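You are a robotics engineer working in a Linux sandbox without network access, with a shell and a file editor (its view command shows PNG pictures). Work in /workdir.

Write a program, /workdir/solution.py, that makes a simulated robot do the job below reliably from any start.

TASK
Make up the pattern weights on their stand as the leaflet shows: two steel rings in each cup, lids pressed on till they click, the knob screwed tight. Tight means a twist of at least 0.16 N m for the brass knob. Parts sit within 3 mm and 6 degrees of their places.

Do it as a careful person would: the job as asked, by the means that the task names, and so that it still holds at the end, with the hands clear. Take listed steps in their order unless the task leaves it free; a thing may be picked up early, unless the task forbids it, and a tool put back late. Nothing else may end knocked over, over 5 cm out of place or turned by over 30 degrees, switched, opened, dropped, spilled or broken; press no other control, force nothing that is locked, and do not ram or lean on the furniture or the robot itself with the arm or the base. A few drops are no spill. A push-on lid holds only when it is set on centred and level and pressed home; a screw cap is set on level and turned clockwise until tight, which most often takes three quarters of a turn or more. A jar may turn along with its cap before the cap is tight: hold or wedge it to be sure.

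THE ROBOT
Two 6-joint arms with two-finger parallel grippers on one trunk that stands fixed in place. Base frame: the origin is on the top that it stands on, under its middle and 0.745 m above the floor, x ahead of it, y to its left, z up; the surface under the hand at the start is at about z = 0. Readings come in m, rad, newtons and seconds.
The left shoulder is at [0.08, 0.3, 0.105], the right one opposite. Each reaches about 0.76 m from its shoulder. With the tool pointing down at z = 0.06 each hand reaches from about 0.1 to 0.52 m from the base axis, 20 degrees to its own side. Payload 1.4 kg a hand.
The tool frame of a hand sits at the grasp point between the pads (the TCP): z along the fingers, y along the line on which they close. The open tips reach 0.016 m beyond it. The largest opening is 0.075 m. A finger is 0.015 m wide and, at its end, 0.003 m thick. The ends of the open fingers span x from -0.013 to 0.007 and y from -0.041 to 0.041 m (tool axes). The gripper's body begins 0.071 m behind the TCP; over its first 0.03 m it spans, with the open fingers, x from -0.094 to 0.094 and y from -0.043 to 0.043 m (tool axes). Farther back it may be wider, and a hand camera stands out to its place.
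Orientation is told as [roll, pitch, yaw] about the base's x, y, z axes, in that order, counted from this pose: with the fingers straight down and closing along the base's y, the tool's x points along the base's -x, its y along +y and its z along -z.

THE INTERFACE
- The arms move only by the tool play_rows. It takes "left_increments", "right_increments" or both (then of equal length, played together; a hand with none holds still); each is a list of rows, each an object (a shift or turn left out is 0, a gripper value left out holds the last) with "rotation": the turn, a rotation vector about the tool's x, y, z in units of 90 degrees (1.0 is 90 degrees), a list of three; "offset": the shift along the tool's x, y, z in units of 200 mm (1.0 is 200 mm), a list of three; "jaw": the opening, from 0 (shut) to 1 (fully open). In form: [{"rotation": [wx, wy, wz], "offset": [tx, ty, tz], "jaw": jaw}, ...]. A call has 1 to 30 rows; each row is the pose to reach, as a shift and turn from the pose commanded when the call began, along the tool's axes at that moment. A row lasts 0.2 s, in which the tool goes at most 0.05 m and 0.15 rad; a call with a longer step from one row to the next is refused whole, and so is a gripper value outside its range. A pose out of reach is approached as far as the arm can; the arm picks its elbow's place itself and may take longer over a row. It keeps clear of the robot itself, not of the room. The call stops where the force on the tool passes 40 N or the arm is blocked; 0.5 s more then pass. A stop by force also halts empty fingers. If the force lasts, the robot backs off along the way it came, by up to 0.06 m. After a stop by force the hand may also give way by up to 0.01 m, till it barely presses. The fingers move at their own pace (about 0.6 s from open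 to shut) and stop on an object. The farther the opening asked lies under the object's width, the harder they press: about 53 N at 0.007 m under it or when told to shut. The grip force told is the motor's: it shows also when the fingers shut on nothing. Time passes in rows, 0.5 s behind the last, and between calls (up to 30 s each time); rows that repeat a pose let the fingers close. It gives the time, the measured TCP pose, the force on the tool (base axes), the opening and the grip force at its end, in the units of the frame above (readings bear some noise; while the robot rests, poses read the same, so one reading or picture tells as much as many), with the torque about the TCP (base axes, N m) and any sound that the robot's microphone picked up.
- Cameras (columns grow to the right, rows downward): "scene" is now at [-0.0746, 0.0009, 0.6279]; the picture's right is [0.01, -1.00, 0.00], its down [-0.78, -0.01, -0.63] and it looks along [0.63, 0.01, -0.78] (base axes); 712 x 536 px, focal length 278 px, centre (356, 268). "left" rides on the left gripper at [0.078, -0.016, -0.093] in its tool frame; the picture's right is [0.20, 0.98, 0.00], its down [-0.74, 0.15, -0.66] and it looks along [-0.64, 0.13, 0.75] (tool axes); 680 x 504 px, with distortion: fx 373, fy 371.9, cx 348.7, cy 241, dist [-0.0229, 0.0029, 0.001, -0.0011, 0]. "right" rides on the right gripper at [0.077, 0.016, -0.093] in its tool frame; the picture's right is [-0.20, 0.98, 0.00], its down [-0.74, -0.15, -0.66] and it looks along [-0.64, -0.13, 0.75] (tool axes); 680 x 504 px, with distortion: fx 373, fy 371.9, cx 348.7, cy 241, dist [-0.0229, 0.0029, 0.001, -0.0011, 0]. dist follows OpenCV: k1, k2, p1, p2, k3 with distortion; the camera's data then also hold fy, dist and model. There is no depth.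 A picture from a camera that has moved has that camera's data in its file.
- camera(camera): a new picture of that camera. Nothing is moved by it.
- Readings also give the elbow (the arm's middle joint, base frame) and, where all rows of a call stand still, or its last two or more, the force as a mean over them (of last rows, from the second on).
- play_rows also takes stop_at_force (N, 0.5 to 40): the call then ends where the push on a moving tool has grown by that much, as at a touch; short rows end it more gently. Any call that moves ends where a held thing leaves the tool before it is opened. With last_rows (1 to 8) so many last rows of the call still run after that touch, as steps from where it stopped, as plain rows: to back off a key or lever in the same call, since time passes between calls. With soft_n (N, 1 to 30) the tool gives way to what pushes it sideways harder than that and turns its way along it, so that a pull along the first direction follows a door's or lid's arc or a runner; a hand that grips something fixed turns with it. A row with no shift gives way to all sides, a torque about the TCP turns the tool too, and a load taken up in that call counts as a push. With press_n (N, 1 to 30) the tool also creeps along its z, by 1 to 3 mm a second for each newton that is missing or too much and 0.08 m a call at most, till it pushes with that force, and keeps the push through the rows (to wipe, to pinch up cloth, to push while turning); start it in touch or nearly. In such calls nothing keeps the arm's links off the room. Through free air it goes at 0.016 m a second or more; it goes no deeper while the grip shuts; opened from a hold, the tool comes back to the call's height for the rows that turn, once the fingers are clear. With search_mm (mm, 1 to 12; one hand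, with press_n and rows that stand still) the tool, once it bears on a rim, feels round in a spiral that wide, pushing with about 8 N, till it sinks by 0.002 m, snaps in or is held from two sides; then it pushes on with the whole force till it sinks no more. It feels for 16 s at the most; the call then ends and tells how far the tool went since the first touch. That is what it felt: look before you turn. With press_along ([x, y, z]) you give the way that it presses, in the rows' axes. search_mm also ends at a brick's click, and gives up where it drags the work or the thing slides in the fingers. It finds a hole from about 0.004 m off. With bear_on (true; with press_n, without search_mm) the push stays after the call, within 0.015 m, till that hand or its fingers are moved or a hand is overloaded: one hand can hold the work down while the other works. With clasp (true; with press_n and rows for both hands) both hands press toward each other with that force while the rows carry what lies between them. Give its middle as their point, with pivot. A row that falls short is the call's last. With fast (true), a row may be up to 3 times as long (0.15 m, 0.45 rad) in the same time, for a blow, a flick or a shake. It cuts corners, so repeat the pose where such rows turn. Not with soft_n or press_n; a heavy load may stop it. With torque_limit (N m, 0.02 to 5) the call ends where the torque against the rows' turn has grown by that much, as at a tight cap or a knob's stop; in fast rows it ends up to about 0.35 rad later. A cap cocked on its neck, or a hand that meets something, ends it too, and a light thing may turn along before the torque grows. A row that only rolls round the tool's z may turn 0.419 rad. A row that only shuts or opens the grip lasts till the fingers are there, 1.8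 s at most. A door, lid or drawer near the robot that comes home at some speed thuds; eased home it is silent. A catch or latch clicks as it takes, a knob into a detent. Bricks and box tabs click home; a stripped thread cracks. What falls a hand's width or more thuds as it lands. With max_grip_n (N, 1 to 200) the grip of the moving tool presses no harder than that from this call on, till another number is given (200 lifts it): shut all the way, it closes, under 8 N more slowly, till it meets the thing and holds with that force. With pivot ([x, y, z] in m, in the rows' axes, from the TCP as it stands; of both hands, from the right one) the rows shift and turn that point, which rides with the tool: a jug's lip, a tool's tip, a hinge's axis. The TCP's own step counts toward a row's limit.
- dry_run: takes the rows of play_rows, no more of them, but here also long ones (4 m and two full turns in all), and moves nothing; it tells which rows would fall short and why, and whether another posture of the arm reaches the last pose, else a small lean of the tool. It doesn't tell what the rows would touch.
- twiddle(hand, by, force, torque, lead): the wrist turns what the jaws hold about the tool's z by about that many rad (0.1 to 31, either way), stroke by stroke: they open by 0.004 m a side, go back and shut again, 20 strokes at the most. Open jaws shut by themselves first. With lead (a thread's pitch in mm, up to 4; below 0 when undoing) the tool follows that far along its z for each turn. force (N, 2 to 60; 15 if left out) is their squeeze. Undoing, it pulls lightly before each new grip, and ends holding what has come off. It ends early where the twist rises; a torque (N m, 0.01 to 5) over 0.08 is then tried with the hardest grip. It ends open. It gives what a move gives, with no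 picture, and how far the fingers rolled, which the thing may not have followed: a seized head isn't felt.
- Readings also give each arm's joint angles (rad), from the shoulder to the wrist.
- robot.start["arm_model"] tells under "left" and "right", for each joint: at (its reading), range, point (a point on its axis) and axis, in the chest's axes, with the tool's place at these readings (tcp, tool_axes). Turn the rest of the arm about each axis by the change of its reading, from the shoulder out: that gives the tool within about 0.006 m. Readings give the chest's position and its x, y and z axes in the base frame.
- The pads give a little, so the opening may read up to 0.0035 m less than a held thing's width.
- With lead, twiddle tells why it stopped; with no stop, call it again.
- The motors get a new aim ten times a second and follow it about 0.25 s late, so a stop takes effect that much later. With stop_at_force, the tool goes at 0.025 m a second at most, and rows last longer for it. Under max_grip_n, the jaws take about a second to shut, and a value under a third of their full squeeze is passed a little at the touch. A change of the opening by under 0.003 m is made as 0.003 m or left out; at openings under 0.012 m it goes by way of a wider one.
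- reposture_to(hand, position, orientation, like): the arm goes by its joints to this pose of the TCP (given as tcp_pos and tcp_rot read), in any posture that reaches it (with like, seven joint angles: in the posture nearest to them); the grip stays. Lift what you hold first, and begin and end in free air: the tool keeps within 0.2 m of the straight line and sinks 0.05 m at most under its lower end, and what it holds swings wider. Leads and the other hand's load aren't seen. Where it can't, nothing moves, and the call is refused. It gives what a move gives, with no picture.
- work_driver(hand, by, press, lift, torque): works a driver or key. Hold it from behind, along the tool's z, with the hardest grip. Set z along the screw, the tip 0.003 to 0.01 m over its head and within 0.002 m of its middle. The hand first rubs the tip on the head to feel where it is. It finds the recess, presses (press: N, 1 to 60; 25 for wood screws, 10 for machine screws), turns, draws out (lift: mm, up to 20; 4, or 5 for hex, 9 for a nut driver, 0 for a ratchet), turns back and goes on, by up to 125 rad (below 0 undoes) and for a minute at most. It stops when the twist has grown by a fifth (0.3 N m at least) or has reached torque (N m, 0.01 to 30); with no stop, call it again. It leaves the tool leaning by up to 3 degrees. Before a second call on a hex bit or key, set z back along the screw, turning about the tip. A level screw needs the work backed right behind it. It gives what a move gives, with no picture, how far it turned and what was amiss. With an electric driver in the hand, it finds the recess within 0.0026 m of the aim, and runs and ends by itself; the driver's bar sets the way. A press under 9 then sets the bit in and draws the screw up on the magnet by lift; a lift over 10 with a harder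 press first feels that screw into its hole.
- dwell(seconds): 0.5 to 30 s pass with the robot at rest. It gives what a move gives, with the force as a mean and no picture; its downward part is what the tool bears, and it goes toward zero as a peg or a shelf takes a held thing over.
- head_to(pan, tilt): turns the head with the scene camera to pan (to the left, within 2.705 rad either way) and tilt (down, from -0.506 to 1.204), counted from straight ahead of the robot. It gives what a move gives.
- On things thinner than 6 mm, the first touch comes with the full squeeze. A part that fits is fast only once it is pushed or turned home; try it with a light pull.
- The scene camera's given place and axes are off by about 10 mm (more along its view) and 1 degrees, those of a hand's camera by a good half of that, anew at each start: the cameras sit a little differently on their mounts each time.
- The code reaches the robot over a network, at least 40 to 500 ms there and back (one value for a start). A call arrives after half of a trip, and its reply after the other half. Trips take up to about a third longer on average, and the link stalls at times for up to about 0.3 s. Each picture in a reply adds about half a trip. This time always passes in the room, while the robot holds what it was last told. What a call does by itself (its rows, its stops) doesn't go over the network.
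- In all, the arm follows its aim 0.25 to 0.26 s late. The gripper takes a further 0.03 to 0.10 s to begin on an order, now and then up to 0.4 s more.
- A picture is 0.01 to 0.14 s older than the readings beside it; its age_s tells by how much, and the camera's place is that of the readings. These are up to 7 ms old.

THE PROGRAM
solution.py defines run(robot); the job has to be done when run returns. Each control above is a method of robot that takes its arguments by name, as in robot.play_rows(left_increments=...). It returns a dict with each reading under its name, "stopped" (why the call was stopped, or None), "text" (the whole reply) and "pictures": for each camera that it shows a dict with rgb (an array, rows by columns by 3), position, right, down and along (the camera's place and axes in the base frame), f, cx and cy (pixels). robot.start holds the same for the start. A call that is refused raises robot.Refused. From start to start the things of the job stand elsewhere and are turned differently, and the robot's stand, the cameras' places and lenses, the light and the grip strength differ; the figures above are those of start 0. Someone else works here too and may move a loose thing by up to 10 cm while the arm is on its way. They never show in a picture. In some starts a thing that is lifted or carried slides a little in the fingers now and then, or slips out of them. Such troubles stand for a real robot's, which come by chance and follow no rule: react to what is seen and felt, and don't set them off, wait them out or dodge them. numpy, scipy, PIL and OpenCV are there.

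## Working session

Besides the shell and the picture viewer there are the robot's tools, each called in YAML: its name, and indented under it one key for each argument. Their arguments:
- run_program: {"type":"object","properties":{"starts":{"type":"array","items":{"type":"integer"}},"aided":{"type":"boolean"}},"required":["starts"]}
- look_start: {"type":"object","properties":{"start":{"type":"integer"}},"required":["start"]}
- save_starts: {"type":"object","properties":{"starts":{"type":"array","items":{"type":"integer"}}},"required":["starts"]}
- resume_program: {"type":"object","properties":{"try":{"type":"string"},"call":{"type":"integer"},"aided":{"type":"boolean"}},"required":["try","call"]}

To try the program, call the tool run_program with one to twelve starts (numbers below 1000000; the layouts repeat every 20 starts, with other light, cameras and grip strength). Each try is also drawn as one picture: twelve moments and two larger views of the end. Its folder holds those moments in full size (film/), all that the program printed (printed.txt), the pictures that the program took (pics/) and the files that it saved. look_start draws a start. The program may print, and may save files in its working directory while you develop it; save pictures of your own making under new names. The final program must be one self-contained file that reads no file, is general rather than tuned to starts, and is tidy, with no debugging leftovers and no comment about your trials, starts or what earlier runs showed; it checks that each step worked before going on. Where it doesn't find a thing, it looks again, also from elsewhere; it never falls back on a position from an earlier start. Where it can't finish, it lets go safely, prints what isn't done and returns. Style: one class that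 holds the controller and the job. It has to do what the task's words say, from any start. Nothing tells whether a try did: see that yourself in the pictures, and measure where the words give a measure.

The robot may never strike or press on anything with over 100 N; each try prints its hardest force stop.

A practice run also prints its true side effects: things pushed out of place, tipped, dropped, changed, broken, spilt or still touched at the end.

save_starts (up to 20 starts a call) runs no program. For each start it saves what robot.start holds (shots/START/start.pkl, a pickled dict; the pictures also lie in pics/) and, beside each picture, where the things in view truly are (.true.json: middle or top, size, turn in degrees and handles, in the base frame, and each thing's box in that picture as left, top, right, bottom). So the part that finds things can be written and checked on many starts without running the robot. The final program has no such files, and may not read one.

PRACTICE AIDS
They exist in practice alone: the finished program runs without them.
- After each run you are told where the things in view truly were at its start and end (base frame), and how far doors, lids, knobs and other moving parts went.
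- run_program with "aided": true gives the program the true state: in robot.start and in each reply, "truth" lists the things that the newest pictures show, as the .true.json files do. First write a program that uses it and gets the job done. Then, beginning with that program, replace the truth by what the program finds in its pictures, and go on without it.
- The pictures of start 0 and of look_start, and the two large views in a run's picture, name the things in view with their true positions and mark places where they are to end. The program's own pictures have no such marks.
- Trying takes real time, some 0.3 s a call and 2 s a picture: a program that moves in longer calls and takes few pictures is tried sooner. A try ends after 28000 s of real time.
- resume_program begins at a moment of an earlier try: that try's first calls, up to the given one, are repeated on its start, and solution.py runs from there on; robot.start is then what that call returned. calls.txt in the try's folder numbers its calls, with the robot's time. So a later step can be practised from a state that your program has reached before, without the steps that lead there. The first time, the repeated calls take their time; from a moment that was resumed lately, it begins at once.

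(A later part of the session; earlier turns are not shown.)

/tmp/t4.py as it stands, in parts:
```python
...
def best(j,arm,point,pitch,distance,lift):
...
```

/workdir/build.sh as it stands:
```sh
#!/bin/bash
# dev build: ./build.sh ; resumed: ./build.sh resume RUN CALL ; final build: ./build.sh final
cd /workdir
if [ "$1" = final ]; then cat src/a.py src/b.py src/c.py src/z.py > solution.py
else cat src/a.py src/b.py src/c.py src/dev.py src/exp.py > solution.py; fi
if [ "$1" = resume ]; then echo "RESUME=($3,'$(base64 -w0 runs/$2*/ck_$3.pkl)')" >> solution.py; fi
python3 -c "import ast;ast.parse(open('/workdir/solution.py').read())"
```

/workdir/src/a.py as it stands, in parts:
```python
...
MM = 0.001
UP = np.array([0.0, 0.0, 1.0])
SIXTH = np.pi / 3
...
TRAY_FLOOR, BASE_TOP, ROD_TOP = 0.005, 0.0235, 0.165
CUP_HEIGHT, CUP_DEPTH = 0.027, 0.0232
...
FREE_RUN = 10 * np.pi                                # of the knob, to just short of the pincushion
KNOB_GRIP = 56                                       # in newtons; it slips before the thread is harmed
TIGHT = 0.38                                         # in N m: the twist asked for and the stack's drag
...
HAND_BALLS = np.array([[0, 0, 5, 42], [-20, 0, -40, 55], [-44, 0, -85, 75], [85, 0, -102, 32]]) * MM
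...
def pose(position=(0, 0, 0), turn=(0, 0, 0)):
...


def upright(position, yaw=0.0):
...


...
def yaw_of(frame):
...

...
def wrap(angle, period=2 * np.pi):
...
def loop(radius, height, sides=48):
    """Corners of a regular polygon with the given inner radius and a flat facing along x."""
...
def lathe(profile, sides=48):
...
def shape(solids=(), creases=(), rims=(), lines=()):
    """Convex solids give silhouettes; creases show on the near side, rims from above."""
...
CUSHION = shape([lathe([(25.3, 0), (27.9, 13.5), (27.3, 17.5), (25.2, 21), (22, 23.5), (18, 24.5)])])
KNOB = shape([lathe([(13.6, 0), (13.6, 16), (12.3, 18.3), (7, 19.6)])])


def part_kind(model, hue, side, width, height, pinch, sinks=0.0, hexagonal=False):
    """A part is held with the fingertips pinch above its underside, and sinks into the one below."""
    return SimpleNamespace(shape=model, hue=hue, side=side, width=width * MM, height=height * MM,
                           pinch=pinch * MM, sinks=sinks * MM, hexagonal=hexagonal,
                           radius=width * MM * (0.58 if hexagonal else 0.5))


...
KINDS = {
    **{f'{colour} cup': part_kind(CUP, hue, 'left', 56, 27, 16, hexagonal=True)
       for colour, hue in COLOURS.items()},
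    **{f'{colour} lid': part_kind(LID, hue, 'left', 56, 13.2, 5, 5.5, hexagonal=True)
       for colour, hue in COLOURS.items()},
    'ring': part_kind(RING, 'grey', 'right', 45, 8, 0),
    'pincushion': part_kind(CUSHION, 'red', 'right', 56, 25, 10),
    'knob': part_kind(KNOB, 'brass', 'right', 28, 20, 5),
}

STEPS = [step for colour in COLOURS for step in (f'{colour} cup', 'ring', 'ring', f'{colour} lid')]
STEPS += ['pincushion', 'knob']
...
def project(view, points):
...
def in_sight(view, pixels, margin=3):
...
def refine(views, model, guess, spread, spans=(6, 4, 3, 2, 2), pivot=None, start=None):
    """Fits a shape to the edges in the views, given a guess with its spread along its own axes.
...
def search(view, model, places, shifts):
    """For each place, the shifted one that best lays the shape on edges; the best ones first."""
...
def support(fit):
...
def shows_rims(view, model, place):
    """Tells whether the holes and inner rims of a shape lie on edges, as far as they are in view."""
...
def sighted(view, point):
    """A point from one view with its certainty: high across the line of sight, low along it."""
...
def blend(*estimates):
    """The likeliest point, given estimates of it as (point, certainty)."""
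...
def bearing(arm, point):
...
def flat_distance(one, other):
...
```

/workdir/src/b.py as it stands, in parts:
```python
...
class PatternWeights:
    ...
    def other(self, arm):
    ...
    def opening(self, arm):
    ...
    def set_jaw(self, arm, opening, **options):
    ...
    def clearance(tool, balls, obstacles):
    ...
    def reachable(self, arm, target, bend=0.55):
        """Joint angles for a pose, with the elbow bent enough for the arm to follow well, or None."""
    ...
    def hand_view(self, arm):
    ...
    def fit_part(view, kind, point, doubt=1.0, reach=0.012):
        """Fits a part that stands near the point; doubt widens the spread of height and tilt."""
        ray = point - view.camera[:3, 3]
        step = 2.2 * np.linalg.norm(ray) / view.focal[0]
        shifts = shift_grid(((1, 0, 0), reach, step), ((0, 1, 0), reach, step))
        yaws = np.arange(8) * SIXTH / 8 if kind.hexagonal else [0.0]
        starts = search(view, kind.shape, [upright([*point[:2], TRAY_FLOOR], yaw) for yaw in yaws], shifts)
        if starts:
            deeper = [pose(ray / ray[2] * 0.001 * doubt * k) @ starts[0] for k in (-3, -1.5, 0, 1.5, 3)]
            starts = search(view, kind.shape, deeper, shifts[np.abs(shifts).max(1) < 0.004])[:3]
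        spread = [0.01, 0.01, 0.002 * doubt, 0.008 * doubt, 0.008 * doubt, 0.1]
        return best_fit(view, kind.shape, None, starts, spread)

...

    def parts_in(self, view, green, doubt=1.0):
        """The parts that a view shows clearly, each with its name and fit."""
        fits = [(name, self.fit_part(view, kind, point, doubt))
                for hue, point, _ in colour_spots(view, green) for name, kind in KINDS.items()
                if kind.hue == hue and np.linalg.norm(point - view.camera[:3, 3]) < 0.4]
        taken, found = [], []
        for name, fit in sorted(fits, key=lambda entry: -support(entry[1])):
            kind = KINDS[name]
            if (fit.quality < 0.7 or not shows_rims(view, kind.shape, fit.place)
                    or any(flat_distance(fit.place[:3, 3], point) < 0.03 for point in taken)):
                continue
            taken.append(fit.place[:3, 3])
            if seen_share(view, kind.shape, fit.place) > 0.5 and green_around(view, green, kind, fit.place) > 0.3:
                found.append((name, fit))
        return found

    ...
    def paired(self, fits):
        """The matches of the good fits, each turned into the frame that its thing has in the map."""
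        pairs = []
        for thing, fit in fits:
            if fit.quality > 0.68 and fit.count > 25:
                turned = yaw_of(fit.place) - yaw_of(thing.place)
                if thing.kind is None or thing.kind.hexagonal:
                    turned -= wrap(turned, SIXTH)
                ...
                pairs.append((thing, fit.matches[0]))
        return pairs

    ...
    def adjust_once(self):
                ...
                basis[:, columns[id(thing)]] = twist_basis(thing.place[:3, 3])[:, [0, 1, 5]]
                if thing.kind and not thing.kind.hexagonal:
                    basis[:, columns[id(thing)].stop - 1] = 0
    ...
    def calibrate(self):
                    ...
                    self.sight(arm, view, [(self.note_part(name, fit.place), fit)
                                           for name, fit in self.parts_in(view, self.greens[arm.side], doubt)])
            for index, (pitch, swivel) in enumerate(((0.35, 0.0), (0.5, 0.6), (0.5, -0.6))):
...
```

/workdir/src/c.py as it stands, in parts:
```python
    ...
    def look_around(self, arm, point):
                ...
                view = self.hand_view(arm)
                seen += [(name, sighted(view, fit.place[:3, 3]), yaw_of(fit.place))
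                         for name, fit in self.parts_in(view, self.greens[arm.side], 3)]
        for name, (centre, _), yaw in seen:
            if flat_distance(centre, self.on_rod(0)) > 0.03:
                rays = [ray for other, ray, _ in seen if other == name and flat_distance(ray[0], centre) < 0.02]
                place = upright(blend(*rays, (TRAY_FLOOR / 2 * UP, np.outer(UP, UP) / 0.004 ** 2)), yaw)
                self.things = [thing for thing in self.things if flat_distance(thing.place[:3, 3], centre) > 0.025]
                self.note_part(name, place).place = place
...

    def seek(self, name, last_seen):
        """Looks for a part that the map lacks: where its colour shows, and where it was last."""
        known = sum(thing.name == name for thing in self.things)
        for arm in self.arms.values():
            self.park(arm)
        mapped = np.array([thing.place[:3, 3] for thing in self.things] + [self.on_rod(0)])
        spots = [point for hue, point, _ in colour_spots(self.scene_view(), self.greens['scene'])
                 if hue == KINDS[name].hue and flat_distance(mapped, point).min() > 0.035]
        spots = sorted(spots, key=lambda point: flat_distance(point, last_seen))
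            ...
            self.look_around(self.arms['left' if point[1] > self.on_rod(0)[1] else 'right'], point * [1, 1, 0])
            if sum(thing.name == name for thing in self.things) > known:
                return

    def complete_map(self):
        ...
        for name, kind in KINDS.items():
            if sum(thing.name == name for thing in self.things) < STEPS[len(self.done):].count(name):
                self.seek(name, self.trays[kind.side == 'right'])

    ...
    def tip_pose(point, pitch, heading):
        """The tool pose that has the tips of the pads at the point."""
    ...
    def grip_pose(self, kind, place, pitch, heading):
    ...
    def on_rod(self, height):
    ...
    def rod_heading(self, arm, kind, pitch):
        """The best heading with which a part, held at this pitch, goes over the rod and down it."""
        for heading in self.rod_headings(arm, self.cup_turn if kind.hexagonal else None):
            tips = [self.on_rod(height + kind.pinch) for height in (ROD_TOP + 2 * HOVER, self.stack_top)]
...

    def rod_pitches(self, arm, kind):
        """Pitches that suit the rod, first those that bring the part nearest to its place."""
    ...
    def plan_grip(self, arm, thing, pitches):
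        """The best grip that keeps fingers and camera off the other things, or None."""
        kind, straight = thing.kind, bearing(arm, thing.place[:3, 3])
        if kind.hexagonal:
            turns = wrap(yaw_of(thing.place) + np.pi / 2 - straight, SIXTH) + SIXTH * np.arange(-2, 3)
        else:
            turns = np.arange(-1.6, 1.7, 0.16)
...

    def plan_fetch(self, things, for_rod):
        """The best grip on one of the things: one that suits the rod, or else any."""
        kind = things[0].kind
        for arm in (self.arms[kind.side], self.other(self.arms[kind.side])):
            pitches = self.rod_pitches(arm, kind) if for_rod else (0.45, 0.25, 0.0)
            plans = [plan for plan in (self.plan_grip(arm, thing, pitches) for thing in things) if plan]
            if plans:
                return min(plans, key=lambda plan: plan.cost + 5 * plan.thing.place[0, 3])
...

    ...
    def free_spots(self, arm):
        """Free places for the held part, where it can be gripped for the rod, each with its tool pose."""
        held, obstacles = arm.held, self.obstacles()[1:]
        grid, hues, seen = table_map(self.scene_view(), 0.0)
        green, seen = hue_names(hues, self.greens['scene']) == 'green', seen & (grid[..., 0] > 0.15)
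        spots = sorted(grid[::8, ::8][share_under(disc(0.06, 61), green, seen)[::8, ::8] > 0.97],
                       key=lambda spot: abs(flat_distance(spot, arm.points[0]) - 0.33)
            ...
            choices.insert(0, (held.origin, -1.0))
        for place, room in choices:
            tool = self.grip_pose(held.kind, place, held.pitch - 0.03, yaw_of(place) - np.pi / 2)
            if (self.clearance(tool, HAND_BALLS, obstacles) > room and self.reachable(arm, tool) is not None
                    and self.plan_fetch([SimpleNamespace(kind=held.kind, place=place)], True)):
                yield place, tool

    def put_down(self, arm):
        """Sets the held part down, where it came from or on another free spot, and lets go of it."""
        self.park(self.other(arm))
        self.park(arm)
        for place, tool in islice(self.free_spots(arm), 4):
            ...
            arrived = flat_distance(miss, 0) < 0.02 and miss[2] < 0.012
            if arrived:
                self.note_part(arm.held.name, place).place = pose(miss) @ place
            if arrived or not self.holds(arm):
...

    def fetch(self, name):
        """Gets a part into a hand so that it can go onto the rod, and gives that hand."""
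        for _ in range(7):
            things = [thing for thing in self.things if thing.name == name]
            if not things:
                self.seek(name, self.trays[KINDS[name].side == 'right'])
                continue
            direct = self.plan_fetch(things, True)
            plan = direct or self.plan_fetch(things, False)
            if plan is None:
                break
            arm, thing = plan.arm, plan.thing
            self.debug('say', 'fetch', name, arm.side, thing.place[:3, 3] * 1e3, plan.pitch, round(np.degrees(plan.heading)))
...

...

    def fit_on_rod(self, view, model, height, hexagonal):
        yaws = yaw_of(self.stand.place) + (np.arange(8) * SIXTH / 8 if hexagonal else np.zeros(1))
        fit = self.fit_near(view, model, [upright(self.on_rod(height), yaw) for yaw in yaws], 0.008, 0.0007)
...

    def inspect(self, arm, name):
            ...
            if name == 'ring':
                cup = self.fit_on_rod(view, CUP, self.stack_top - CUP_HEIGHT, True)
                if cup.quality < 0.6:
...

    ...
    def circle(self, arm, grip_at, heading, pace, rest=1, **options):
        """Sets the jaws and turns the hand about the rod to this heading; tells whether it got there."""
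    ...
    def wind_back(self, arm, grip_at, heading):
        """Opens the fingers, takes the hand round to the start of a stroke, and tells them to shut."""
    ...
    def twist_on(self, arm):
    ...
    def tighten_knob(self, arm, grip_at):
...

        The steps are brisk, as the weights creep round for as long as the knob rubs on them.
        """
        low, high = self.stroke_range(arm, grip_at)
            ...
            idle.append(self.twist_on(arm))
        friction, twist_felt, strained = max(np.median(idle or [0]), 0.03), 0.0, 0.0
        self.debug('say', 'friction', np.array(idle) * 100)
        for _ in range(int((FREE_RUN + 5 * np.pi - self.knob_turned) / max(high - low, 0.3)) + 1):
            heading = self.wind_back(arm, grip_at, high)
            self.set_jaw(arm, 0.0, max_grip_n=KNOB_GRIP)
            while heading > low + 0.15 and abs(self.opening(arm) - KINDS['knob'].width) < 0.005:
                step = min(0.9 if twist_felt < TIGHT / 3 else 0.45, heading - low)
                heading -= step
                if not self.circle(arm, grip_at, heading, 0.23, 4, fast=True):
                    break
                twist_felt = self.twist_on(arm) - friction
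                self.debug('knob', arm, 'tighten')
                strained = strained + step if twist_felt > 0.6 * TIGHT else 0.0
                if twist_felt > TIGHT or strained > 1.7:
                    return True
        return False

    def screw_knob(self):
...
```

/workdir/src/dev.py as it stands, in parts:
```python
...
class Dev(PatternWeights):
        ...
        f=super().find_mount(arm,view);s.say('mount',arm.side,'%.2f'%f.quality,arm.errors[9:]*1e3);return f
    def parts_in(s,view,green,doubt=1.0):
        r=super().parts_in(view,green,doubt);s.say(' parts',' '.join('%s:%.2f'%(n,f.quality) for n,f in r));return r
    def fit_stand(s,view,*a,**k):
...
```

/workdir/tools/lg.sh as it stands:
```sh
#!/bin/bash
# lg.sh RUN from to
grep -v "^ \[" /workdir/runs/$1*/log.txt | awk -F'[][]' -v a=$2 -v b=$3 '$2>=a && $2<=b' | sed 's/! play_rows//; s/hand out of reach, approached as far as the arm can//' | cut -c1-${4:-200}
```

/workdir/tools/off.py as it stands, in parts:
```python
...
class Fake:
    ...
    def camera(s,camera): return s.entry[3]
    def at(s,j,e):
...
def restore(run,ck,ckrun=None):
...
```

View /workdir/my/t.png

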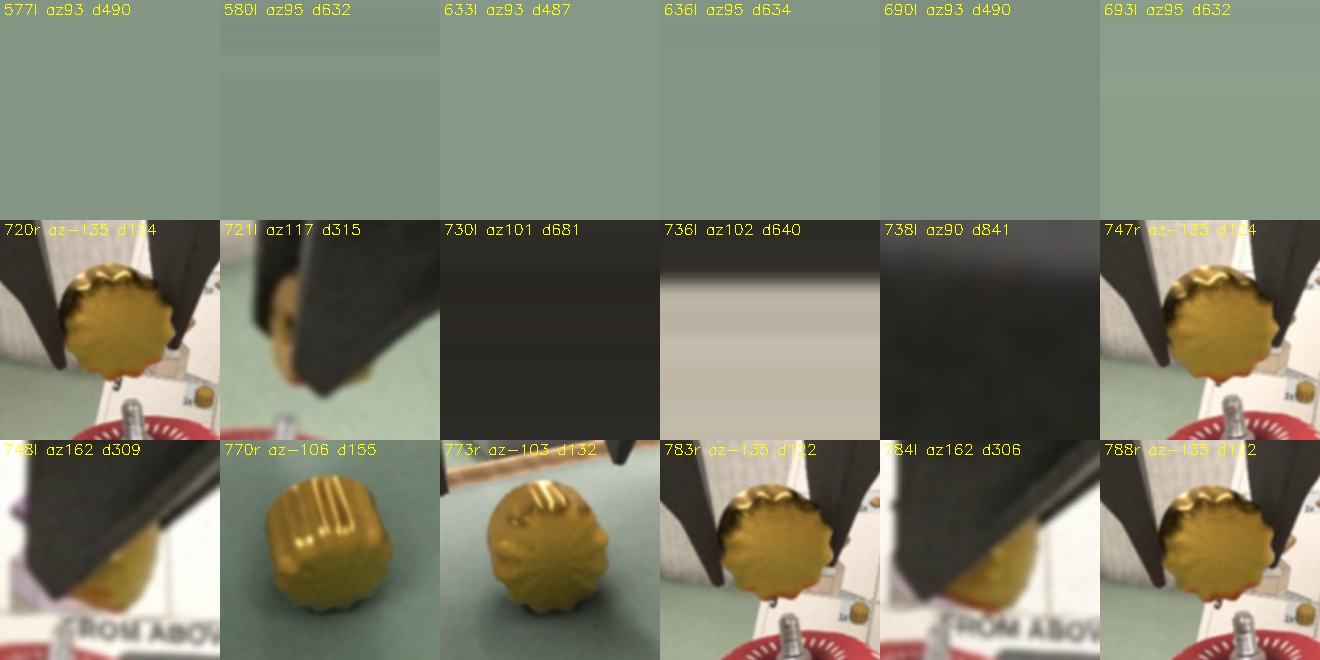

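```bash
cd /workdir && cat > my/neg.py <<'E'
import sys;sys.path.insert(0,'/workdir/tools')
from off import *
j,f,L=restore('047_start24',502);arm=j.arms['right'];print(np.degrees(arm.limits).T)
for r in (.2,.26,.32,.38,.44):
  for pitch in (-.45,-.6):
    p=np.array([.06+r,-.3,.017]);s=''
    for t in np.arange(-2.0,2.05,.2):
        ok=[j.reachable(arm,j.tip_pose(p+z*UP,pitch,t)) is not None for z in(0,.06)]
        s+='#' if all(ok) else '+' if ok[0] else '.'
    print(r,pitch,s)
E
python3 my/neg.py
```

```text
[[-148.  -88.    2.  -88.    2. -118.]
 [ 173.  118.  175.   88.  178.  118.]]
0.2 -0.45 ########+++++########
0.2 -0.6 ######++++++++++#####
0.26 -0.45 ######+++++++++######
0.26 -0.6 #####++.......++#####
0.32 -0.45 #####++.......++#####
0.32 -0.6 ####++..........+####
0.38 -0.45 ####+...........+####
0.38 -0.6 ###+.............+###
0.44 -0.45 ###+.............++##
0.44 -0.6 ##+...............+##
```

```bash
cd /workdir && cp -r src src_bak_4 && python3 - <<'E'
import re
def sub(path,a,b,n=1):
    s=open(path).read();assert s.count(a)>=1,(path,a);assert n==0 or s.count(a)==n,(path,a,s.count(a));open(path,'w').write(s.replace(a,b))
A,B,C='src/a.py','src/b.py','src/c.py'
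sub(A,'''KNOB = shape([lathe([(13.6, 0), (13.6, 16), (12.3, 18.3), (7, 19.6)])])
''','''KNOB = shape([lathe([(13.6, 0), (13.6, 16), (12.3, 18.3), (7, 19.6)])])
UPTURNED_KNOB = shape([lathe([(12.3, 1.3), (13.6, 3.6), (13.6, 19.3)])], rims=[loop(3, 19.6)])
LYING_KNOB = shape([lathe([(12, -9.7), (13.6, -8), (13.6, 8), (12, 9.7)])[:, [0, 2, 1]] + 13.6 * MM * UP])
''')
sub(A,'''def part_kind(model, hue, side, width, height, pinch, sinks=0.0, hexagonal=False):
    """A part is held with the fingertips pinch above its underside, and sinks into the one below."""
    return SimpleNamespace(shape=model, hue=hue, side=side, width=width * MM, height=height * MM,
                           pinch=pinch * MM, sinks=sinks * MM, hexagonal=hexagonal,
                           radius=width * MM * (0.58 if hexagonal else 0.5))
''','''def part_kind(model, hue, side, width, height, pinch, sinks=0.0, period=None):
    """A part is held with the fingertips pinch above its underside, and sinks into the one below.

    One that is not round looks the same again after a turn by its period.
    """
    return SimpleNamespace(shape=model, hue=hue, side=side, width=width * MM, height=height * MM,
                           pinch=pinch * MM, sinks=sinks * MM, period=period,
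                           radius=width * MM * (0.58 if period else 0.5))
''')
sub(A,'hexagonal=True','period=SIXTH',2)
sub(A,'''    'knob': part_kind(KNOB, 'brass', 'right', 28, 20, 5),
''','''    'knob': part_kind(KNOB, 'brass', 'right', 28, 20, 5),
    'upturned knob': part_kind(UPTURNED_KNOB, 'brass', 'right', 28, 20, 5),
    'lying knob': part_kind(LYING_KNOB, 'brass', 'right', 28, 27, 8, period=np.pi),
''')
sub(B,"yaws = np.arange(8) * SIXTH / 8 if kind.hexagonal else [0.0]","yaws = np.arange(0, kind.period, SIXTH / 8) if kind.period else [0.0]")
sub(B,'''    def parts_in(self, view, green, doubt=1.0):
        """The parts that a view shows clearly, each with its name and fit."""
        fits = [(name, self.fit_part(view, kind, point, doubt))
                for hue, point, _ in colour_spots(view, green) for name, kind in KINDS.items()
                if kind.hue == hue and''','''    def parts_in(self, view, green, doubt, names):
        """Those of the named parts that a view shows clearly, each with its fit."""
        fits = [(name, self.fit_part(view, kind, point, doubt))
                for hue, point, _ in colour_spots(view, green) for name, kind in KINDS.items()
                if name in names and kind.hue == hue and''')
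sub(B,"self.parts_in(view, self.greens[arm.side], doubt)","self.parts_in(view, self.greens[arm.side], doubt, STEPS)")
sub(B,"thing.kind is None or thing.kind.hexagonal","thing.kind is None or thing.kind.period")
sub(B,"thing.kind and not thing.kind.hexagonal","thing.kind and not thing.kind.period")
sub(C,'''                seen += [(name, sighted(view, fit.place[:3, 3]), yaw_of(fit.place))
                         for name, fit in self.parts_in(view, self.greens[arm.side], 3)]
        for name, (centre, _), yaw in seen:
            if flat_distance(centre, self.on_rod(0)) > 0.03:
                rays = [ray for other, ray, _ in seen if other == name and flat_distance(ray[0], centre) < 0.02]
                place = upright(blend(*rays, (TRAY_FLOOR / 2 * UP, np.outer(UP, UP) / 0.004 ** 2)), yaw)
''','''                seen += [(name, sighted(view, fit.place[:3, 3]), fit)
                         for name, fit in self.parts_in(view, self.greens[arm.side], 3, KINDS)]
        for name, (centre, _), fit in sorted(seen, key=lambda entry: entry[2].quality):
            if flat_distance(centre, self.on_rod(0)) > 0.03:
                rays = [ray for other, ray, _ in seen if other == name and flat_distance(ray[0], centre) < 0.02]
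                place = upright(blend(*rays, (TRAY_FLOOR / 2 * UP, np.outer(UP, UP) / 0.004 ** 2)), yaw_of(fit.place))
''')
sub(C,'''    def seek(self, name, last_seen):
        """Looks for a part that the map lacks: where its colour shows, and where it was last."""
        known = sum(thing.name == name for thing in self.things)
''','''    def mapped(self, name):
        """The parts of this name in the map, also toppled ones."""
        return [thing for thing in self.things if thing.name.endswith(name)]

    def seek(self, name, last_seen):
        """Looks for a part that the map lacks: where its colour shows, and where it was last."""
        known = len(self.mapped(name))
''')
sub(C,"        mapped = np.array([thing.place[:3, 3] for thing in self.things] + [self.on_rod(0)])","        taken = np.array([thing.place[:3, 3] for thing in self.things] + [self.on_rod(0)])")
sub(C,"flat_distance(mapped, point).min()","flat_distance(taken, point).min()")
sub(C,"            if sum(thing.name == name for thing in self.things) > known:","            if len(self.mapped(name)) > known:")
sub(C,"            if sum(thing.name == name for thing in self.things) < STEPS","            if len(self.mapped(name)) < STEPS")
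sub(C,"self.cup_turn if kind.hexagonal else None","self.cup_turn if kind.period else None")
sub(C,'''        if kind.hexagonal:
            turns = wrap(yaw_of(thing.place) + np.pi / 2 - straight, SIXTH) + SIXTH * np.arange(-2, 3)
''','''        if kind.period:
            turns = wrap(yaw_of(thing.place) + np.pi / 2 - straight, kind.period) + kind.period * np.arange(-2, 3)
''')
sub(C,'''    def plan_fetch(self, things, for_rod):
        """The best grip on one of the things: one that suits the rod, or else any."""
        kind = things[0].kind
        for arm in (self.arms[kind.side], self.other(self.arms[kind.side])):
            pitches = self.rod_pitches(arm, kind) if for_rod else (0.45, 0.25, 0.0)
            plans = [plan for plan in (self.plan_grip(arm, thing, pitches) for thing in things) if plan]
''','''    def plan_fetch(self, things, pitches=None):
        """The best grip on one of the things at one of the pitches, by default those that suit the rod."""
        kind = things[0].kind
        for arm in (self.arms[kind.side], self.other(self.arms[kind.side])):
            plans = [self.plan_grip(arm, thing, pitches or self.rod_pitches(arm, kind)) for thing in things]
            plans = [plan for plan in plans if plan]
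''')
sub(C,'''        if kind.hexagonal:
            heading += wrap(yaw_of(thing.place) + np.pi / 2 - heading, SIXTH)
''','''        if kind.period:
            heading += wrap(yaw_of(thing.place) + np.pi / 2 - heading, kind.period)
''')
sub(C,'''        for place, room in choices:
            tool = self.grip_pose(held.kind, place, held.pitch - 0.03, yaw_of(place) - np.pi / 2)
            if (self.clearance(tool, HAND_BALLS, obstacles) > room and self.reachable(arm, tool) is not None
                    and self.plan_fetch([SimpleNamespace(kind=held.kind, place=place)], True)):
                yield place, tool
''','''        for place, room in choices:
            tool = self.grip_pose(held.kind, place, held.pitch - 0.03, yaw_of(place) - np.pi / 2)
            if held.name not in STEPS:
                heading, room = bearing(arm, place[:3, 3]) - 1.25 * arm.mirror, 0.03
                tool = self.tip_pose(place[:3, 3] + 0.014 * UP, -0.5, heading)
            if (self.clearance(tool, HAND_BALLS, obstacles) > room
                    and all(self.reachable(arm, pose(rise * UP) @ tool) is not None for rise in (0, 0.06))
                    and self.plan_fetch([SimpleNamespace(kind=held.kind, place=place)])):
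                yield place, tool
''')
sub(C,'''        """Free places for the held part, where it can be gripped for the rod, each with its tool pose."""
''','''        """Free places for the held part, where it can be gripped for the rod, each with its tool pose.

        For a toppled part the hand leans back, which tips it onto its next side.
        """
''')
sub(C,"            if arrived:\n                self.note_part","            if arrived and arm.held.name in STEPS:\n                self.note_part")
sub(C,'''        for _ in range(7):
            things = [thing for thing in self.things if thing.name == name]
            if not things:
                self.seek(name, self.trays[KINDS[name].side == 'right'])
                continue
            direct = self.plan_fetch(things, True)
            plan = direct or self.plan_fetch(things, False)
''','''        for _ in range(7):
            if not self.mapped(name):
                self.seek(name, self.trays[KINDS[name].side == 'right'])
            things = self.mapped(name)
            if not things:
                continue
            toppled = things[0].name != name
            direct = None if toppled else self.plan_fetch(things)
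            plan = direct or self.plan_fetch(things, (0.76, 0.62) if toppled else (0.45, 0.25, 0.0))
''')
sub(C,"def fit_on_rod(self, view, model, height, hexagonal):\n        yaws = yaw_of(self.stand.place) + (np.arange(8) * SIXTH / 8 if hexagonal else np.zeros(1))",
"def fit_on_rod(self, view, model, height, period):\n        yaws = yaw_of(self.stand.place) + (np.arange(8) * period / 8 if period else np.zeros(1))")
sub(C,"self.stack_top - CUP_HEIGHT, True)","self.stack_top - CUP_HEIGHT, SIXTH)")
sub(C,"kind.hexagonal","kind.period",0)
sub('src/dev.py',"def parts_in(s,view,green,doubt=1.0):\n        r=super().parts_in(view,green,doubt)","def parts_in(s,view,green,doubt,names):\n        r=super().parts_in(view,green,doubt,names)")
# tighten
sub(C,'''        friction, twist_felt, strained = max(np.median(idle or [0]), 0.03), 0.0, 0.0
        self.debug('say', 'friction', np.array(idle) * 100)
        for _ in range(int((FREE_RUN + 5 * np.pi - self.knob_turned) / max(high - low, 0.3)) + 1):
            heading = self.wind_back(arm, grip_at, high)
            self.set_jaw(arm, 0.0, max_grip_n=KNOB_GRIP)
            while heading > low + 0.15 and abs(self.opening(arm) - KINDS['knob'].width) < 0.005:
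                step = min(0.9 if twist_felt < TIGHT / 3 else 0.45, heading - low)
                heading -= step
                if not self.circle(arm, grip_at, heading, 0.23, 4, fast=True):
                    break
                twist_felt = self.twist_on(arm) - friction
                self.debug('knob', arm, 'tighten')
                strained = strained + step if twist_felt > 0.6 * TIGHT else 0.0
                if twist_felt > TIGHT or strained > 1.7:
                    return True
        return False
''','''        friction, stride, strains = max(np.median(idle or [0]), 0.03), 0.8, 0
        self.debug('say', 'friction', np.array(idle) * 100)
        for _ in range(int((FREE_RUN + 5 * np.pi - self.knob_turned) / max(high - low, 0.3)) + 4):
            heading = self.wind_back(arm, grip_at, high)
            self.set_jaw(arm, 0.0, max_grip_n=KNOB_GRIP)
            while heading > low + 0.15 and abs(self.opening(arm) - KINDS['knob'].width) < 0.005:
                heading = max(heading - stride, low)
                whole = self.circle(arm, grip_at, heading, 0.23, 4, fast=True)
                twist_felt = self.twist_on(arm) - friction if whole else 0.0
                self.debug('knob', arm, 'tighten')
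                strained = twist_felt > 0.6 * TIGHT or 'left the tool' in str(self.reply['stopped'])
                strains += strained
                if twist_felt > TIGHT or strains > 3:
                    return True
                if strained or twist_felt > TIGHT / 3:
                    stride = 0.45
                if strained or not whole:
                    break
        return False
''')
sub(C,'''        The steps are brisk, as the weights creep round for as long as the knob rubs on them.
''','''        It is tight, too, where it strains or twists out of the firm grip again and again.
        The steps are brisk, as the weights creep round for as long as the knob rubs on them.
''')
E
grep -n hexagonal src/*.py; ./build.sh && cat > my/lying.py <<'E'
import sys;sys.path.insert(0,'/workdir/tools')
from off import *
j,f,L=restore('047_start24',502)
for n in sorted(L):
    if n<505 or n>712: continue
    side=f.at(j,L[n])
    if side=='scene': continue
    v=j.hand_view(j.arms[side]);c=np.array([.276,-.185,.018]) if n>515 else np.array([.298,-.318,.015])
    d=np.linalg.norm(c-v.camera[:3,3]);u=project(v,c[None])
    if d>.3 or not in_sight(v,u,10)[0]: continue
    s=''
    for k in ('knob','upturned knob','lying knob'):
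        t=j.fit_part(v,KINDS[k],c+[.003,.003,0],3);s+=' | %s q%.2f/%d s%.1f'%(k[:3],t.quality,t.count,support(t))+(' R%d'%shows_rims(v,KINDS[k].shape,t.place) if k[0]=='u' else '')
    print(n,s,'%.0f'%np.degrees(yaw_of(t.place)),(t.place[:3,3]-c*[1,1,0])*1e3)
E
python3 my/lying.py
```

```text
506  | kno q0.75/61 s12.4 | upt q0.66/70 s7.5 R0 | lyi q0.75/60 s12.0 53 [ 0.  -3.2  0.6]
511  | kno q0.75/68 s13.6 | upt q0.72/76 s13.2 R0 | lyi q0.59/63 s2.3 131 [ 3.  -4.2  0.6]
521  | kno q0.65/40 s4.0 | upt q0.59/46 s1.7 R1 | lyi q0.94/36 s14.2 -2 [1.2 2.3 2.8]
523  | kno q0.60/40 s2.0 | upt q0.52/46 s-1.3 R1 | lyi q0.88/41 s13.4 172 [ 1.9 -0.8  3. ]
527  | kno q0.75/56 s11.2 | upt q0.68/66 s8.7 R0 | lyi q0.82/56 s15.2 176 [0.3 0.2 2.3]
534  | kno q0.53/55 s-1.3 | upt q0.45/64 s-6.2 R1 | lyi q0.85/55 s16.7 171 [ 5.3 -0.2  0.9]
540  | kno q0.61/38 s2.1 | upt q0.51/39 s-1.5 R0 | lyi q0.97/35 s14.7 -3 [1.7 2.6 2.2]
542  | kno q0.57/44 s0.8 | upt q0.53/49 s-1.0 R1 | lyi q0.90/41 s14.4 172 [ 2.1 -0.8  2.9]
546  | kno q0.57/42 s0.9 | upt q0.57/47 s1.2 R1 | lyi q0.95/38 s15.1 -3 [1.1 2.3 3.6]
548  | kno q0.54/35 s-0.3 | upt q0.57/42 s0.9 R1 | lyi q0.86/37 s11.7 172 [ 2.1 -0.7  3.2]
553  | kno q0.66/65 s7.2 | upt q0.66/76 s8.2 R0 | lyi q0.84/64 s18.8 173 [-0.3  0.   3.2]
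555  | kno q0.40/47 s-6.9 | upt q0.43/58 s-6.9 R1 | lyi q0.91/47 s17.1 172 [ 2.6 -3.2  1.9]
559  | kno q0.53/51 s-1.1 | upt q0.49/63 s-3.7 R1 | lyi q0.85/55 s16.7 175 [0.3 1.3 4.6]
561  | kno q0.58/43 s1.3 | upt q0.53/49 s-1.0 R1 | lyi q0.91/43 s15.3 173 [0.4 0.4 5. ]
566  | kno q0.62/42 s2.9 | upt q0.52/48 s-1.4 R0 | lyi q0.91/43 s15.3 -4 [-0.6  1.7  4.3]
572  | kno q0.54/35 s-0.3 | upt q0.63/41 s3.4 R0 | lyi q0.86/36 s11.2 -1 [0.8 1.9 2.8]
574  | kno q0.49/55 s-3.3 | upt q0.48/64 s-4.2 R1 | lyi q0.86/56 s17.2 173 [-2.3 -2.   6.7]
584  | kno q0.77/53 s11.8 | upt q0.68/63 s8.3 R0 | lyi q0.80/54 s13.3 170 [0.5 1.3 2.7]
586  | kno q0.54/46 s-0.3 | upt q0.49/57 s-3.4 R0 | lyi q0.80/46 s11.7 173 [-1.2 -2.1  7.6]
592  | kno q0.43/60 s-7.0 | upt q0.47/70 s-5.5 R1 | lyi q0.87/61 s19.4 176 [1.2 1.1 4.1]
597  | kno q0.57/40 s1.0 | upt q0.48/42 s-3.1 R1 | lyi q0.89/36 s12.2 -3 [1.4 2.1 2.6]
599  | kno q0.44/41 s-4.6 | upt q0.46/48 s-4.4 R1 | lyi q0.85/41 s12.4 172 [ 3.3 -1.   1.2]
603  | kno q0.53/43 s-0.7 | upt q0.50/50 s-2.5 R1 | lyi q0.98/41 s17.4 176 [1.  1.1 4.3]
605  | kno q0.53/38 s-0.9 | upt q0.60/42 s1.9 R1 | lyi q0.95/39 s15.5 172 [ 1.4 -0.7  3.9]
608  | kno q0.66/65 s7.2 | upt q0.64/74 s6.3 R0 | lyi q0.84/64 s18.8 173 [0.5 0.6 3.1]
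610  | kno q0.49/43 s-2.7 | upt q0.39/56 s-8.8 R1 | lyi q0.89/46 s15.7 173 [ 3.2 -3.5  0.1]
615  | kno q0.62/39 s2.5 | upt q0.50/54 s-2.7 R1 | lyi q0.90/42 s14.9 175 [0.2 0.3 4.6]
617  | kno q0.52/42 s-1.1 | upt q0.56/50 s0.5 R1 | lyi q0.90/39 s13.5 174 [17.2 -6.1 -8.2]
621  | kno q0.61/41 s2.4 | upt q0.51/49 s-2.0 R1 | lyi q0.93/42 s15.9 174 [0.2 4.  3.3]
627  | kno q0.54/35 s-0.3 | upt q0.53/38 s-0.9 R1 | lyi q0.86/35 s10.7 -1 [1.2 2.7 2.6]
629  | kno q0.53/53 s-1.2 | upt q0.52/63 s-1.7 R1 | lyi q0.88/52 s17.4 169 [ 8.3 -2.4 -3. ]
640  | kno q0.76/54 s11.3 | upt q0.69/64 s8.8 R0 | lyi q0.78/55 s12.8 172 [-0.1 -0.2  3.1]
642  | kno q0.57/44 s0.8 | upt q0.54/56 s-0.8 R0 | lyi q0.83/46 s12.7 173 [-0.6 -1.9  6.3]
648  | kno q0.48/60 s-4.0 | upt q0.47/72 s-5.6 R0 | lyi q0.82/56 s15.2 175 [ 5.2 -2.5  0.6]
653  | kno q0.61/36 s2.2 | upt q0.51/45 s-1.8 R1 | lyi q0.97/36 s15.2 176 [1.2 2.2 2.6]
656  | kno q0.55/40 s0.0 | upt q0.51/49 s-2.0 R1 | lyi q0.88/41 s13.4 171 [ 3.1 -1.1  1.7]
659  | kno q0.51/41 s-1.6 | upt q0.45/49 s-5.0 R1 | lyi q0.95/39 s15.5 175 [1.4 2.3 3.6]
661  | kno q0.59/41 s1.4 | upt q0.60/47 s2.1 R1 | lyi q0.95/39 s15.5 172 [ 2.7 -0.7  2.9]
664  | kno q0.62/65 s4.2 | upt q0.66/77 s8.6 R0 | lyi q0.83/64 s17.8 173 [0.6 0.3 3.2]
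666  | kno q0.43/44 s-5.2 | upt q0.40/58 s-8.9 R1 | lyi q0.91/47 s17.1 174 [ 5.3 -3.9 -2.1]
669  | kno q0.51/49 s-2.0 | upt q0.47/62 s-5.1 R0 | lyi q0.83/53 s14.8 174 [0.7 1.  5.1]
671  | kno q0.54/46 s-0.3 | upt q0.52/56 s-1.8 R1 | lyi q0.91/43 s15.3 174 [ 0.8 -0.1  4.8]
676  | kno q0.56/41 s0.5 | upt q0.57/49 s1.0 R1 | lyi q1.00/42 s18.9 174 [0.1 2.9 2.7]
684  | kno q0.51/35 s-1.3 | upt q0.49/41 s-2.6 R1 | lyi q0.86/35 s10.7 -2 [0.5 1.3 2.8]
686  | kno q0.56/54 s0.3 | upt q0.54/63 s-0.7 R0 | lyi q0.85/55 s16.7 173 [-2.5 -1.8  6.5]
697  | kno q0.72/54 s9.3 | upt q0.62/63 s4.3 R0 | lyi q0.80/55 s13.8 -2 [ 0.3 -0.1  2.9]
700  | kno q0.41/46 s-6.3 | upt q0.57/58 s1.1 R1 | lyi q0.82/49 s13.0 173 [ 0.8 -2.6  4.5]
705  | kno q0.66/62 s6.9 | upt q0.65/71 s6.9 R0 | lyi q0.84/61 s17.4 171 [0.4 2.5 3.5]
709  | kno q0.42/66 s-8.3 | upt q0.37/70 s-12.5 R0 | lyi q0.70/69 s10.0 172 [-0.4  0.1  6.2]
```

```bash
cd /workdir && cat > my/knobprof.py <<'E'
import sys,re;sys.path.insert(0,'/workdir/tools')
from off import *
V=[]
for run in ['047_start15','047_start16','047_start17','047_start18','047_start19','047_start26','047_start29','047_start33','047_start7','045_start0','045_start3','045_start8','045_start10']:
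    d=glob.glob(f'/workdir/runs/{run}')[0];txt=open(d+'/log.txt').read()
    ck=re.search(r'\[(\d+)\] checkpoint pincushion',txt)
    j,f,L=restore(run,int(ck.group(1)));f.quiet=True
    for n in map(int,re.findall(r'\[(\d+)\]   hover knob',txt)):
        side=f.at(j,L[n]);k=[t for t in L[n][3]['truth'] if 'knob' in t['name']]
        v=j.hand_view(j.arms[side]);t=j.fit_part(v,KINDS['knob'],np.array(k[0]['centre']))
        if t.quality>.55: V.append((v,t.place))
print(len(V))
def score(p):
    r,rb,hb,h1,r2,h2,r3,h3=p
    m=shape([lathe([(rb,0),(r,hb),(r,h1),(r2,h2),(r3,h3)])])
    F=[refine([v],m,pl,[.003,.003,.002,.008,.008,.1],(4,3,2,2)) for v,pl in V]
    return np.mean([x.quality for x in F]),np.mean([np.mean(x.matches[0].weights) for x in F]),np.mean([(x.place-pl)[2,3] for x,(v,pl) in zip(F,V)])*1e3
p=np.array([13.6,13.5,1.,16,12.3,18.3,7,19.6]);best=score(p);print(best)
for it in range(3):
    for k in range(8):
        for s in(.4,-.4):
            while True:
                q=p.copy();q[k]+=s*(3 if k==6 else 1);c=score(q)
                if c[1]>best[1]+1e-3: p,best=q,c
                else: break
    print(p,best)
E
python3 my/knobprof.py
```

```text
28
(np.float64(0.7573701419955906), np.float64(0.4890656781547567), np.float64(0.17890524980382674))
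[14.  11.9  1.  15.6 12.3 18.3  7.  19.6] (np.float64(0.8671665193249384), np.float64(0.6254709403928175), np.float64(-0.6025033118828439))
[14.  11.9  1.  15.6 12.3 18.3  7.  19.6] (np.float64(0.8671665193249384), np.float64(0.6254709403928175), np.float64(-0.6025033118828439))
[14.  11.9  1.  15.6 12.3 18.3  7.  19.6] (np.float64(0.8671665193249384), np.float64(0.6254709403928175), np.float64(-0.6025033118828439))
```

```bash
cd /workdir && for r in runs/04[457]_*; do grep -E "  (set|back|turned|pulled) h" $r/log.txt | awk -v r=${r#runs/} 'BEGIN{printf "%s:", r}{for(i=1;i<=NF;i++) if($i=="hh") h=$(i+1); k=$NF; sub(/:.*/,"",k); printf " %s %s %s |", $2, h, k}END{print ""}' | cut -c1-170; done
```

```text
044_start0: set -3.9 k171 | turned -4.1 k170 | pulled -3.9 k170 |
044_start1: set -3.6 k171 | turned -4.1 k170 | pulled -3.7 k170 |
044_start13: set -5.3 k171 | turned -5.4 k170 | pulled -5.1 k170 |
044_start2: set -3.8 k171 | turned -5.1 k170 | pulled -5.0 k170 |
044_start3: set -0.5 k174 | back -0.8 k174 | turned -4.3 k170 | pulled -3.9 k170 |
044_start4: set -3.6 k171 | turned -4.5 k170 | pulled -4.2 k170 |
044_start5: set -3.1 k171 | turned -4.0 k170 | pulled -3.9 k170 |
044_start6: set 0.4 k174 | back 0.8 k174 | turned -3.4 k170 | pulled -3.5 k170 |
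045_start0: set -3.4 k171 | turned -3.9 k170 | pulled -3.6 k170 |
045_start10: set -3.8 k171 | turned -4.9 k170 | pulled -4.5 k170 |
045_start11: set -3.7 k171 | turned -4.3 k170 | pulled -4.0 k170 |
045_start12: set -0.7 k174 | back -3.9 k171 | turned -3.7 k170 | pulled -3.5 k170 |
045_start14: set -3.8 k171 | turned -4.0 k170 | pulled -3.7 k170 |
045_start3: set -4.1 k171 | turned -4.1 k170 | pulled -3.9 k170 |
045_start7:
045_start8: set -4.3 k171 | turned -4.7 k170 | pulled -4.3 k170 |
047_start15: set -1.3 k173 | back -3.6 k171 | turned -3.9 k170 | pulled -3.4 k170 |
047_start16: set -0.6 k174 | back -4.2 k171 | turned -4.4 k170 | pulled -4.0 k170 |
047_start17: set -4.1 k171 | turned -4.0 k170 | pulled -3.6 k170 |
047_start18: set -0.5 k174 | back -3.7 k171 | turned -3.8 k170 | pulled -3.6 k170 |
047_start19: set -4.1 k171 | turned -4.8 k170 | pulled -4.2 k170 |
047_start24: set 2.7 k180 | back 2.3 k180 | turned 1.8 k179 | pulled 2.4 k180 |
047_start26: set -4.2 k171 | turned -4.1 k170 | pulled -4.1 k170 |
047_start29: set -3.6 k171 | turned -3.9 k170 | pulled -3.5 k170 |
047_start33: set -0.9 k175 | back -1.0 k176 | turned -6.1 k170 | pulled -5.8 k170 |
047_start7: set -3.6 k171 | turned -4.0 k170 | pulled -3.7 k170 |
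```

```bash
cd /workdir && python3 - <<'E'
p='src/a.py';s=open(p).read()
a=s[s.index("KNOB = shape("):s.index("\n\ndef part_kind")]
s=s.replace(a,'''KNOB = shape([lathe([(12, 0), (14, 1), (14, 15.6), (12.3, 18.3), (7, 19.6)])])
UPTURNED_KNOB = shape([KNOB.solids[0] * [1, 1, -1] + 19.6 * MM * UP], rims=[loop(3, 19.6)])
LYING_KNOB = shape([lathe([(12, -9.7), (13.8, -8), (13.8, 8), (12, 9.7)])[:, [0, 2, 1]] + 13.6 * MM * UP])
''');open(p,'w').write(s)
E
./build.sh && python3 my/lying.py | awk '{print $1,$4,$5,$8,$9,$10,$13,$14}' | head -24 | column -c 200; ./build.sh resume 047_start24 502
```

```text
bash: column: command not found
```

resume_program:
  try: "047_start24"
  call: 502
  aided: true

```text
start 24: the program ran to its end; ended at 1765 s after 154 calls; force stops 0; side effects: none; picture: runs/048_start24/film.png
truly, at the start (base frame, m): weight stand middle [0.359, 0.072, 0.083], turned -91.0 degrees; weight cup middle [0.279, 0.299, 0.018], turned -105.0 degrees; steel ring middle [0.29, -0.105, 0.009], turned -88.0 degrees; steel ring middle [0.385, -0.102, 0.009], turned -88.0 degrees; weight cup middle [0.326, 0.477, 0.018], turned -105.0 degrees; steel ring middle [0.293, -0.177, 0.009], turned -88.0 degrees; steel ring middle [0.388, -0.174, 0.009], turned -88.0 degrees; weight cup middle [0.302, 0.388, 0.018], turned -105.0 degrees; steel ring middle [0.295, -0.249, 0.009], turned -88.0 degrees; steel ring middle [0.39, -0.246, 0.009], turned -88.0 degrees; ring pincushion middle [0.393, -0.315, 0.018], turned -88.0 degrees; weight lid middle [0.399, 0.363, 0.012], turned -105.0 degrees; weight lid middle [0.376, 0.274, 0.012], turned -105.0 degrees; weight lid middle [0.423, 0.452, 0.012], turned -105.0 degrees; brass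 knob middle [0.298, -0.318, 0.015], turned -88.0 degrees; cup tray middle [0.351, 0.375, 0.007], turned -105.0 degrees
truly, at the end (base frame, m): weight stand middle [0.359, 0.072, 0.083], turned -91.0 degrees; weight cup middle [0.36, 0.071, 0.037], turned 150.0 degrees; weight cup middle [0.36, 0.072, 0.072], turned 150.0 degrees; weight cup middle [0.359, 0.072, 0.106], turned 150.0 degrees; ring pincushion middle [0.359, 0.072, 0.14], turned -34.0 degrees; weight lid middle [0.36, 0.071, 0.052], turned 150.0 degrees; weight lid middle [0.36, 0.072, 0.086], turned -150.0 degrees; weight lid middle [0.359, 0.072, 0.121], turned 149.0 degrees; brass knob middle [0.339, -0.412, 0.013], turned -27.0 degrees; cup tray middle [0.351, 0.375, 0.007], turned -105.0 degrees; ring tray middle [0.344, -0.208, 0.007], turned -88.0 degrees
Not done: knob (the knob could not be found or gripped).
```

```bash
cd /workdir; tools/lg.sh 048_start24 502 700 170 | sed 's/; the commanded pose is now the measured one//' | head -90
```

```text
[502]    fetch knob right [ 299.8 -320.2    5. ] 0.7 -23
[506]   hover knob q 0.90 [ 0.7 -2.6 -2.2] blend [-0.7 -1.5 -0. ]
[508]   settle 1 [0.7 0.2 0.8]
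[509]   hover knob q 0.88 [ 0.2 -0.7  1.8] blend [ 0.8 -1.   1.1]
[509]   placed [ 297.8 -321.4    7.2] minus true [-0.2 -3.4]
[512]   settle 3 [-0.3  0.1 -0. ]
[513]   grip lag (fwd,left,up) [-1.6 -0.9 -2.2] tip z 9.9 [0.3, -0.2, 0.7]
[516]    {} stopped in row 6 (right hand): the held thing left the tool []
[516]   ~play right 19 from [ 11.5 -58.9 246.9  61.3 187.9  35.4] to [ 90.1  33.7 120.5  90.2 158.5  -2.4] off [-58.5 -69.4  95.2 -22.2  22.3  28.7]
[516]    MOUNT FAILED None 0.0 [('stand', 359, 72, 83, -91.0, 0), ('ring', 360, 71, 32, -80.0, 0), ('cup', 360, 71, 37, 150.0, 0), ('ring', 359, 71, 40, -65.0, 0), ('lid'
[519]    seek knob [ 353.6 -237.8  124.9] 1 [ 314. -330.   16.]
[521]  parts upturned knob:0.91
[523]  parts upturned knob:0.86
[524]    fetch knob right [ 304.8 -325.1    5.4] 0.76 -24
[528]   hover upturned knob q 0.74 [ 1.8 -2.4 -3.4] blend [-0.3 -0.9 -0.1]
[532]   settle 3 [ 0.5 -0.5  1. ]
[533]   hover upturned knob q 0.84 [0.7 0.1 1.4] blend [ 1.  -0.1  1. ]
[533]   placed [ 303.7 -325.5    6.8] minus true [-0.3 -3.5]
[534]   settle 1 [-0.1  0.5  0.7]
[535]   grip lag (fwd,left,up) [-2.3 -0.2 -3. ] tip z 8.8 [-0.7, -0.3, 0.3]
[543]    put down [ 303.7 -325.5    6.8] [ 1.6 -0.7 -1.3]
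[547]    seek knob [ 351. -217.   16.] 1 [ 324. -350.   16.]
[549]  parts lying knob:0.90
[552]  parts lying knob:0.91
[554]    fetch knob right [ 312.7 -341.8    5.4] 0.76 -79
[558]   hover lying knob q 0.88 [-0.2 -2.4 -3.1] blend [-0.2 -0.2 -0.1]
[562]   settle 3 [ 0.4 -1.5 -0.7]
[563]   hover lying knob q 0.73 [-0.1 -1.5 -0.5] blend [-0.3 -0.3  0.1]
[563]   placed [ 312.3 -342.2    5.3] minus true [-0.7 -5.2]
[564]   settle 1 [ 0.   0.  -0.1]
[565]   grip lag (fwd,left,up) [-1.1 -1.1 -1.1] tip z 12.1 [-0.1, 0.8, 0.7]
[572]    put down [ 312.3 -342.2    5.3] [ 2.  -0.4  0. ]
[577]    seek knob [ 351. -217.   16.] 1 [ 328. -356.   16.]
[580]  parts lying knob:0.78
[582]  parts lying knob:0.73
[584]    fetch knob right [ 316.  -347.8    5.4] 0.76 -28
[588]   hover lying knob q 0.51 [ 0.  -0.3 -0.6] blend [-0.3 -0.1 -0.1]
[588]    TAKE FAILED 0.0419
[592]    seek knob [ 316.  -347.8    5.4] 1 [ 328. -356.   16.]
[595]  parts lying knob:0.79
[597]  parts lying knob:0.78
[598]    fetch knob right [ 316.3 -348.2    4.4] 0.76 -29
[601]   hover lying knob q 0.54 [ 0.2 -0.4 -0.1] blend [ 0.1 -0.3  0.1]
[601]    TAKE FAILED 0.0419
[604]    seek knob [ 316.3 -348.2    4.4] 1 [ 328. -356.   16.]
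[606]  parts lying knob:0.74
[608]  parts lying knob:0.70
[609]    fetch knob right [ 316.3 -348.1    5.6] 0.76 -31
[612]   hover lying knob q 0.53 [-0.3 -0.1 -0.6] blend [-0.5  0.1 -0.2]
[612]    TAKE FAILED 0.0419
[615]    seek knob [ 316.3 -348.1    5.6] 1 [ 328. -356.   16.]
[617]  parts lying knob:0.78
[619]  parts lying knob:0.78
[620]    fetch knob right [ 316.4 -347.9    5.5] 0.76 -31
[623]   hover lying knob q 0.47 [ 0.5 -1.5 -0.8] blend [-0.1 -0.9  0.1]
[623]    TAKE FAILED 0.0419
[627]    seek knob [ 316.4 -347.9    5.5] 1 [ 328. -356.   16.]
[630]  parts lying knob:0.82
[632]  parts lying knob:0.76
[634]    fetch knob right [ 316.6 -348.3    4.6] 0.76 -29
[638]   hover lying knob q 0.59 [-0.2 -0.4 -0.5] blend [-0.4 -0.2 -0.1]
[642]   settle 3 [ 1.  -0.4  0.6]
[643]   hover lying knob q 0.43 [1.2 1.  4.2] blend [2.8 0.4 2.6]
[643]   placed [ 316.2 -348.5    4.5] minus true [ 0.2 -4.5]
[644]   grip lag (fwd,left,up) [-1.3 -0.2 -1.9] tip z 10.5 [0.3, -0.1, 1.8]
[652]    {'stop_at_force': 8} stopped in row 6 (right hand): the force on the tool changed by as much as was asked; the commanded pose now lies on the row's line, as far 
[652]    put down [ 316.2 -348.5    4.5] [-0.   1.4  9.6]
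[656] end 1764.9 190.33189272880554
```

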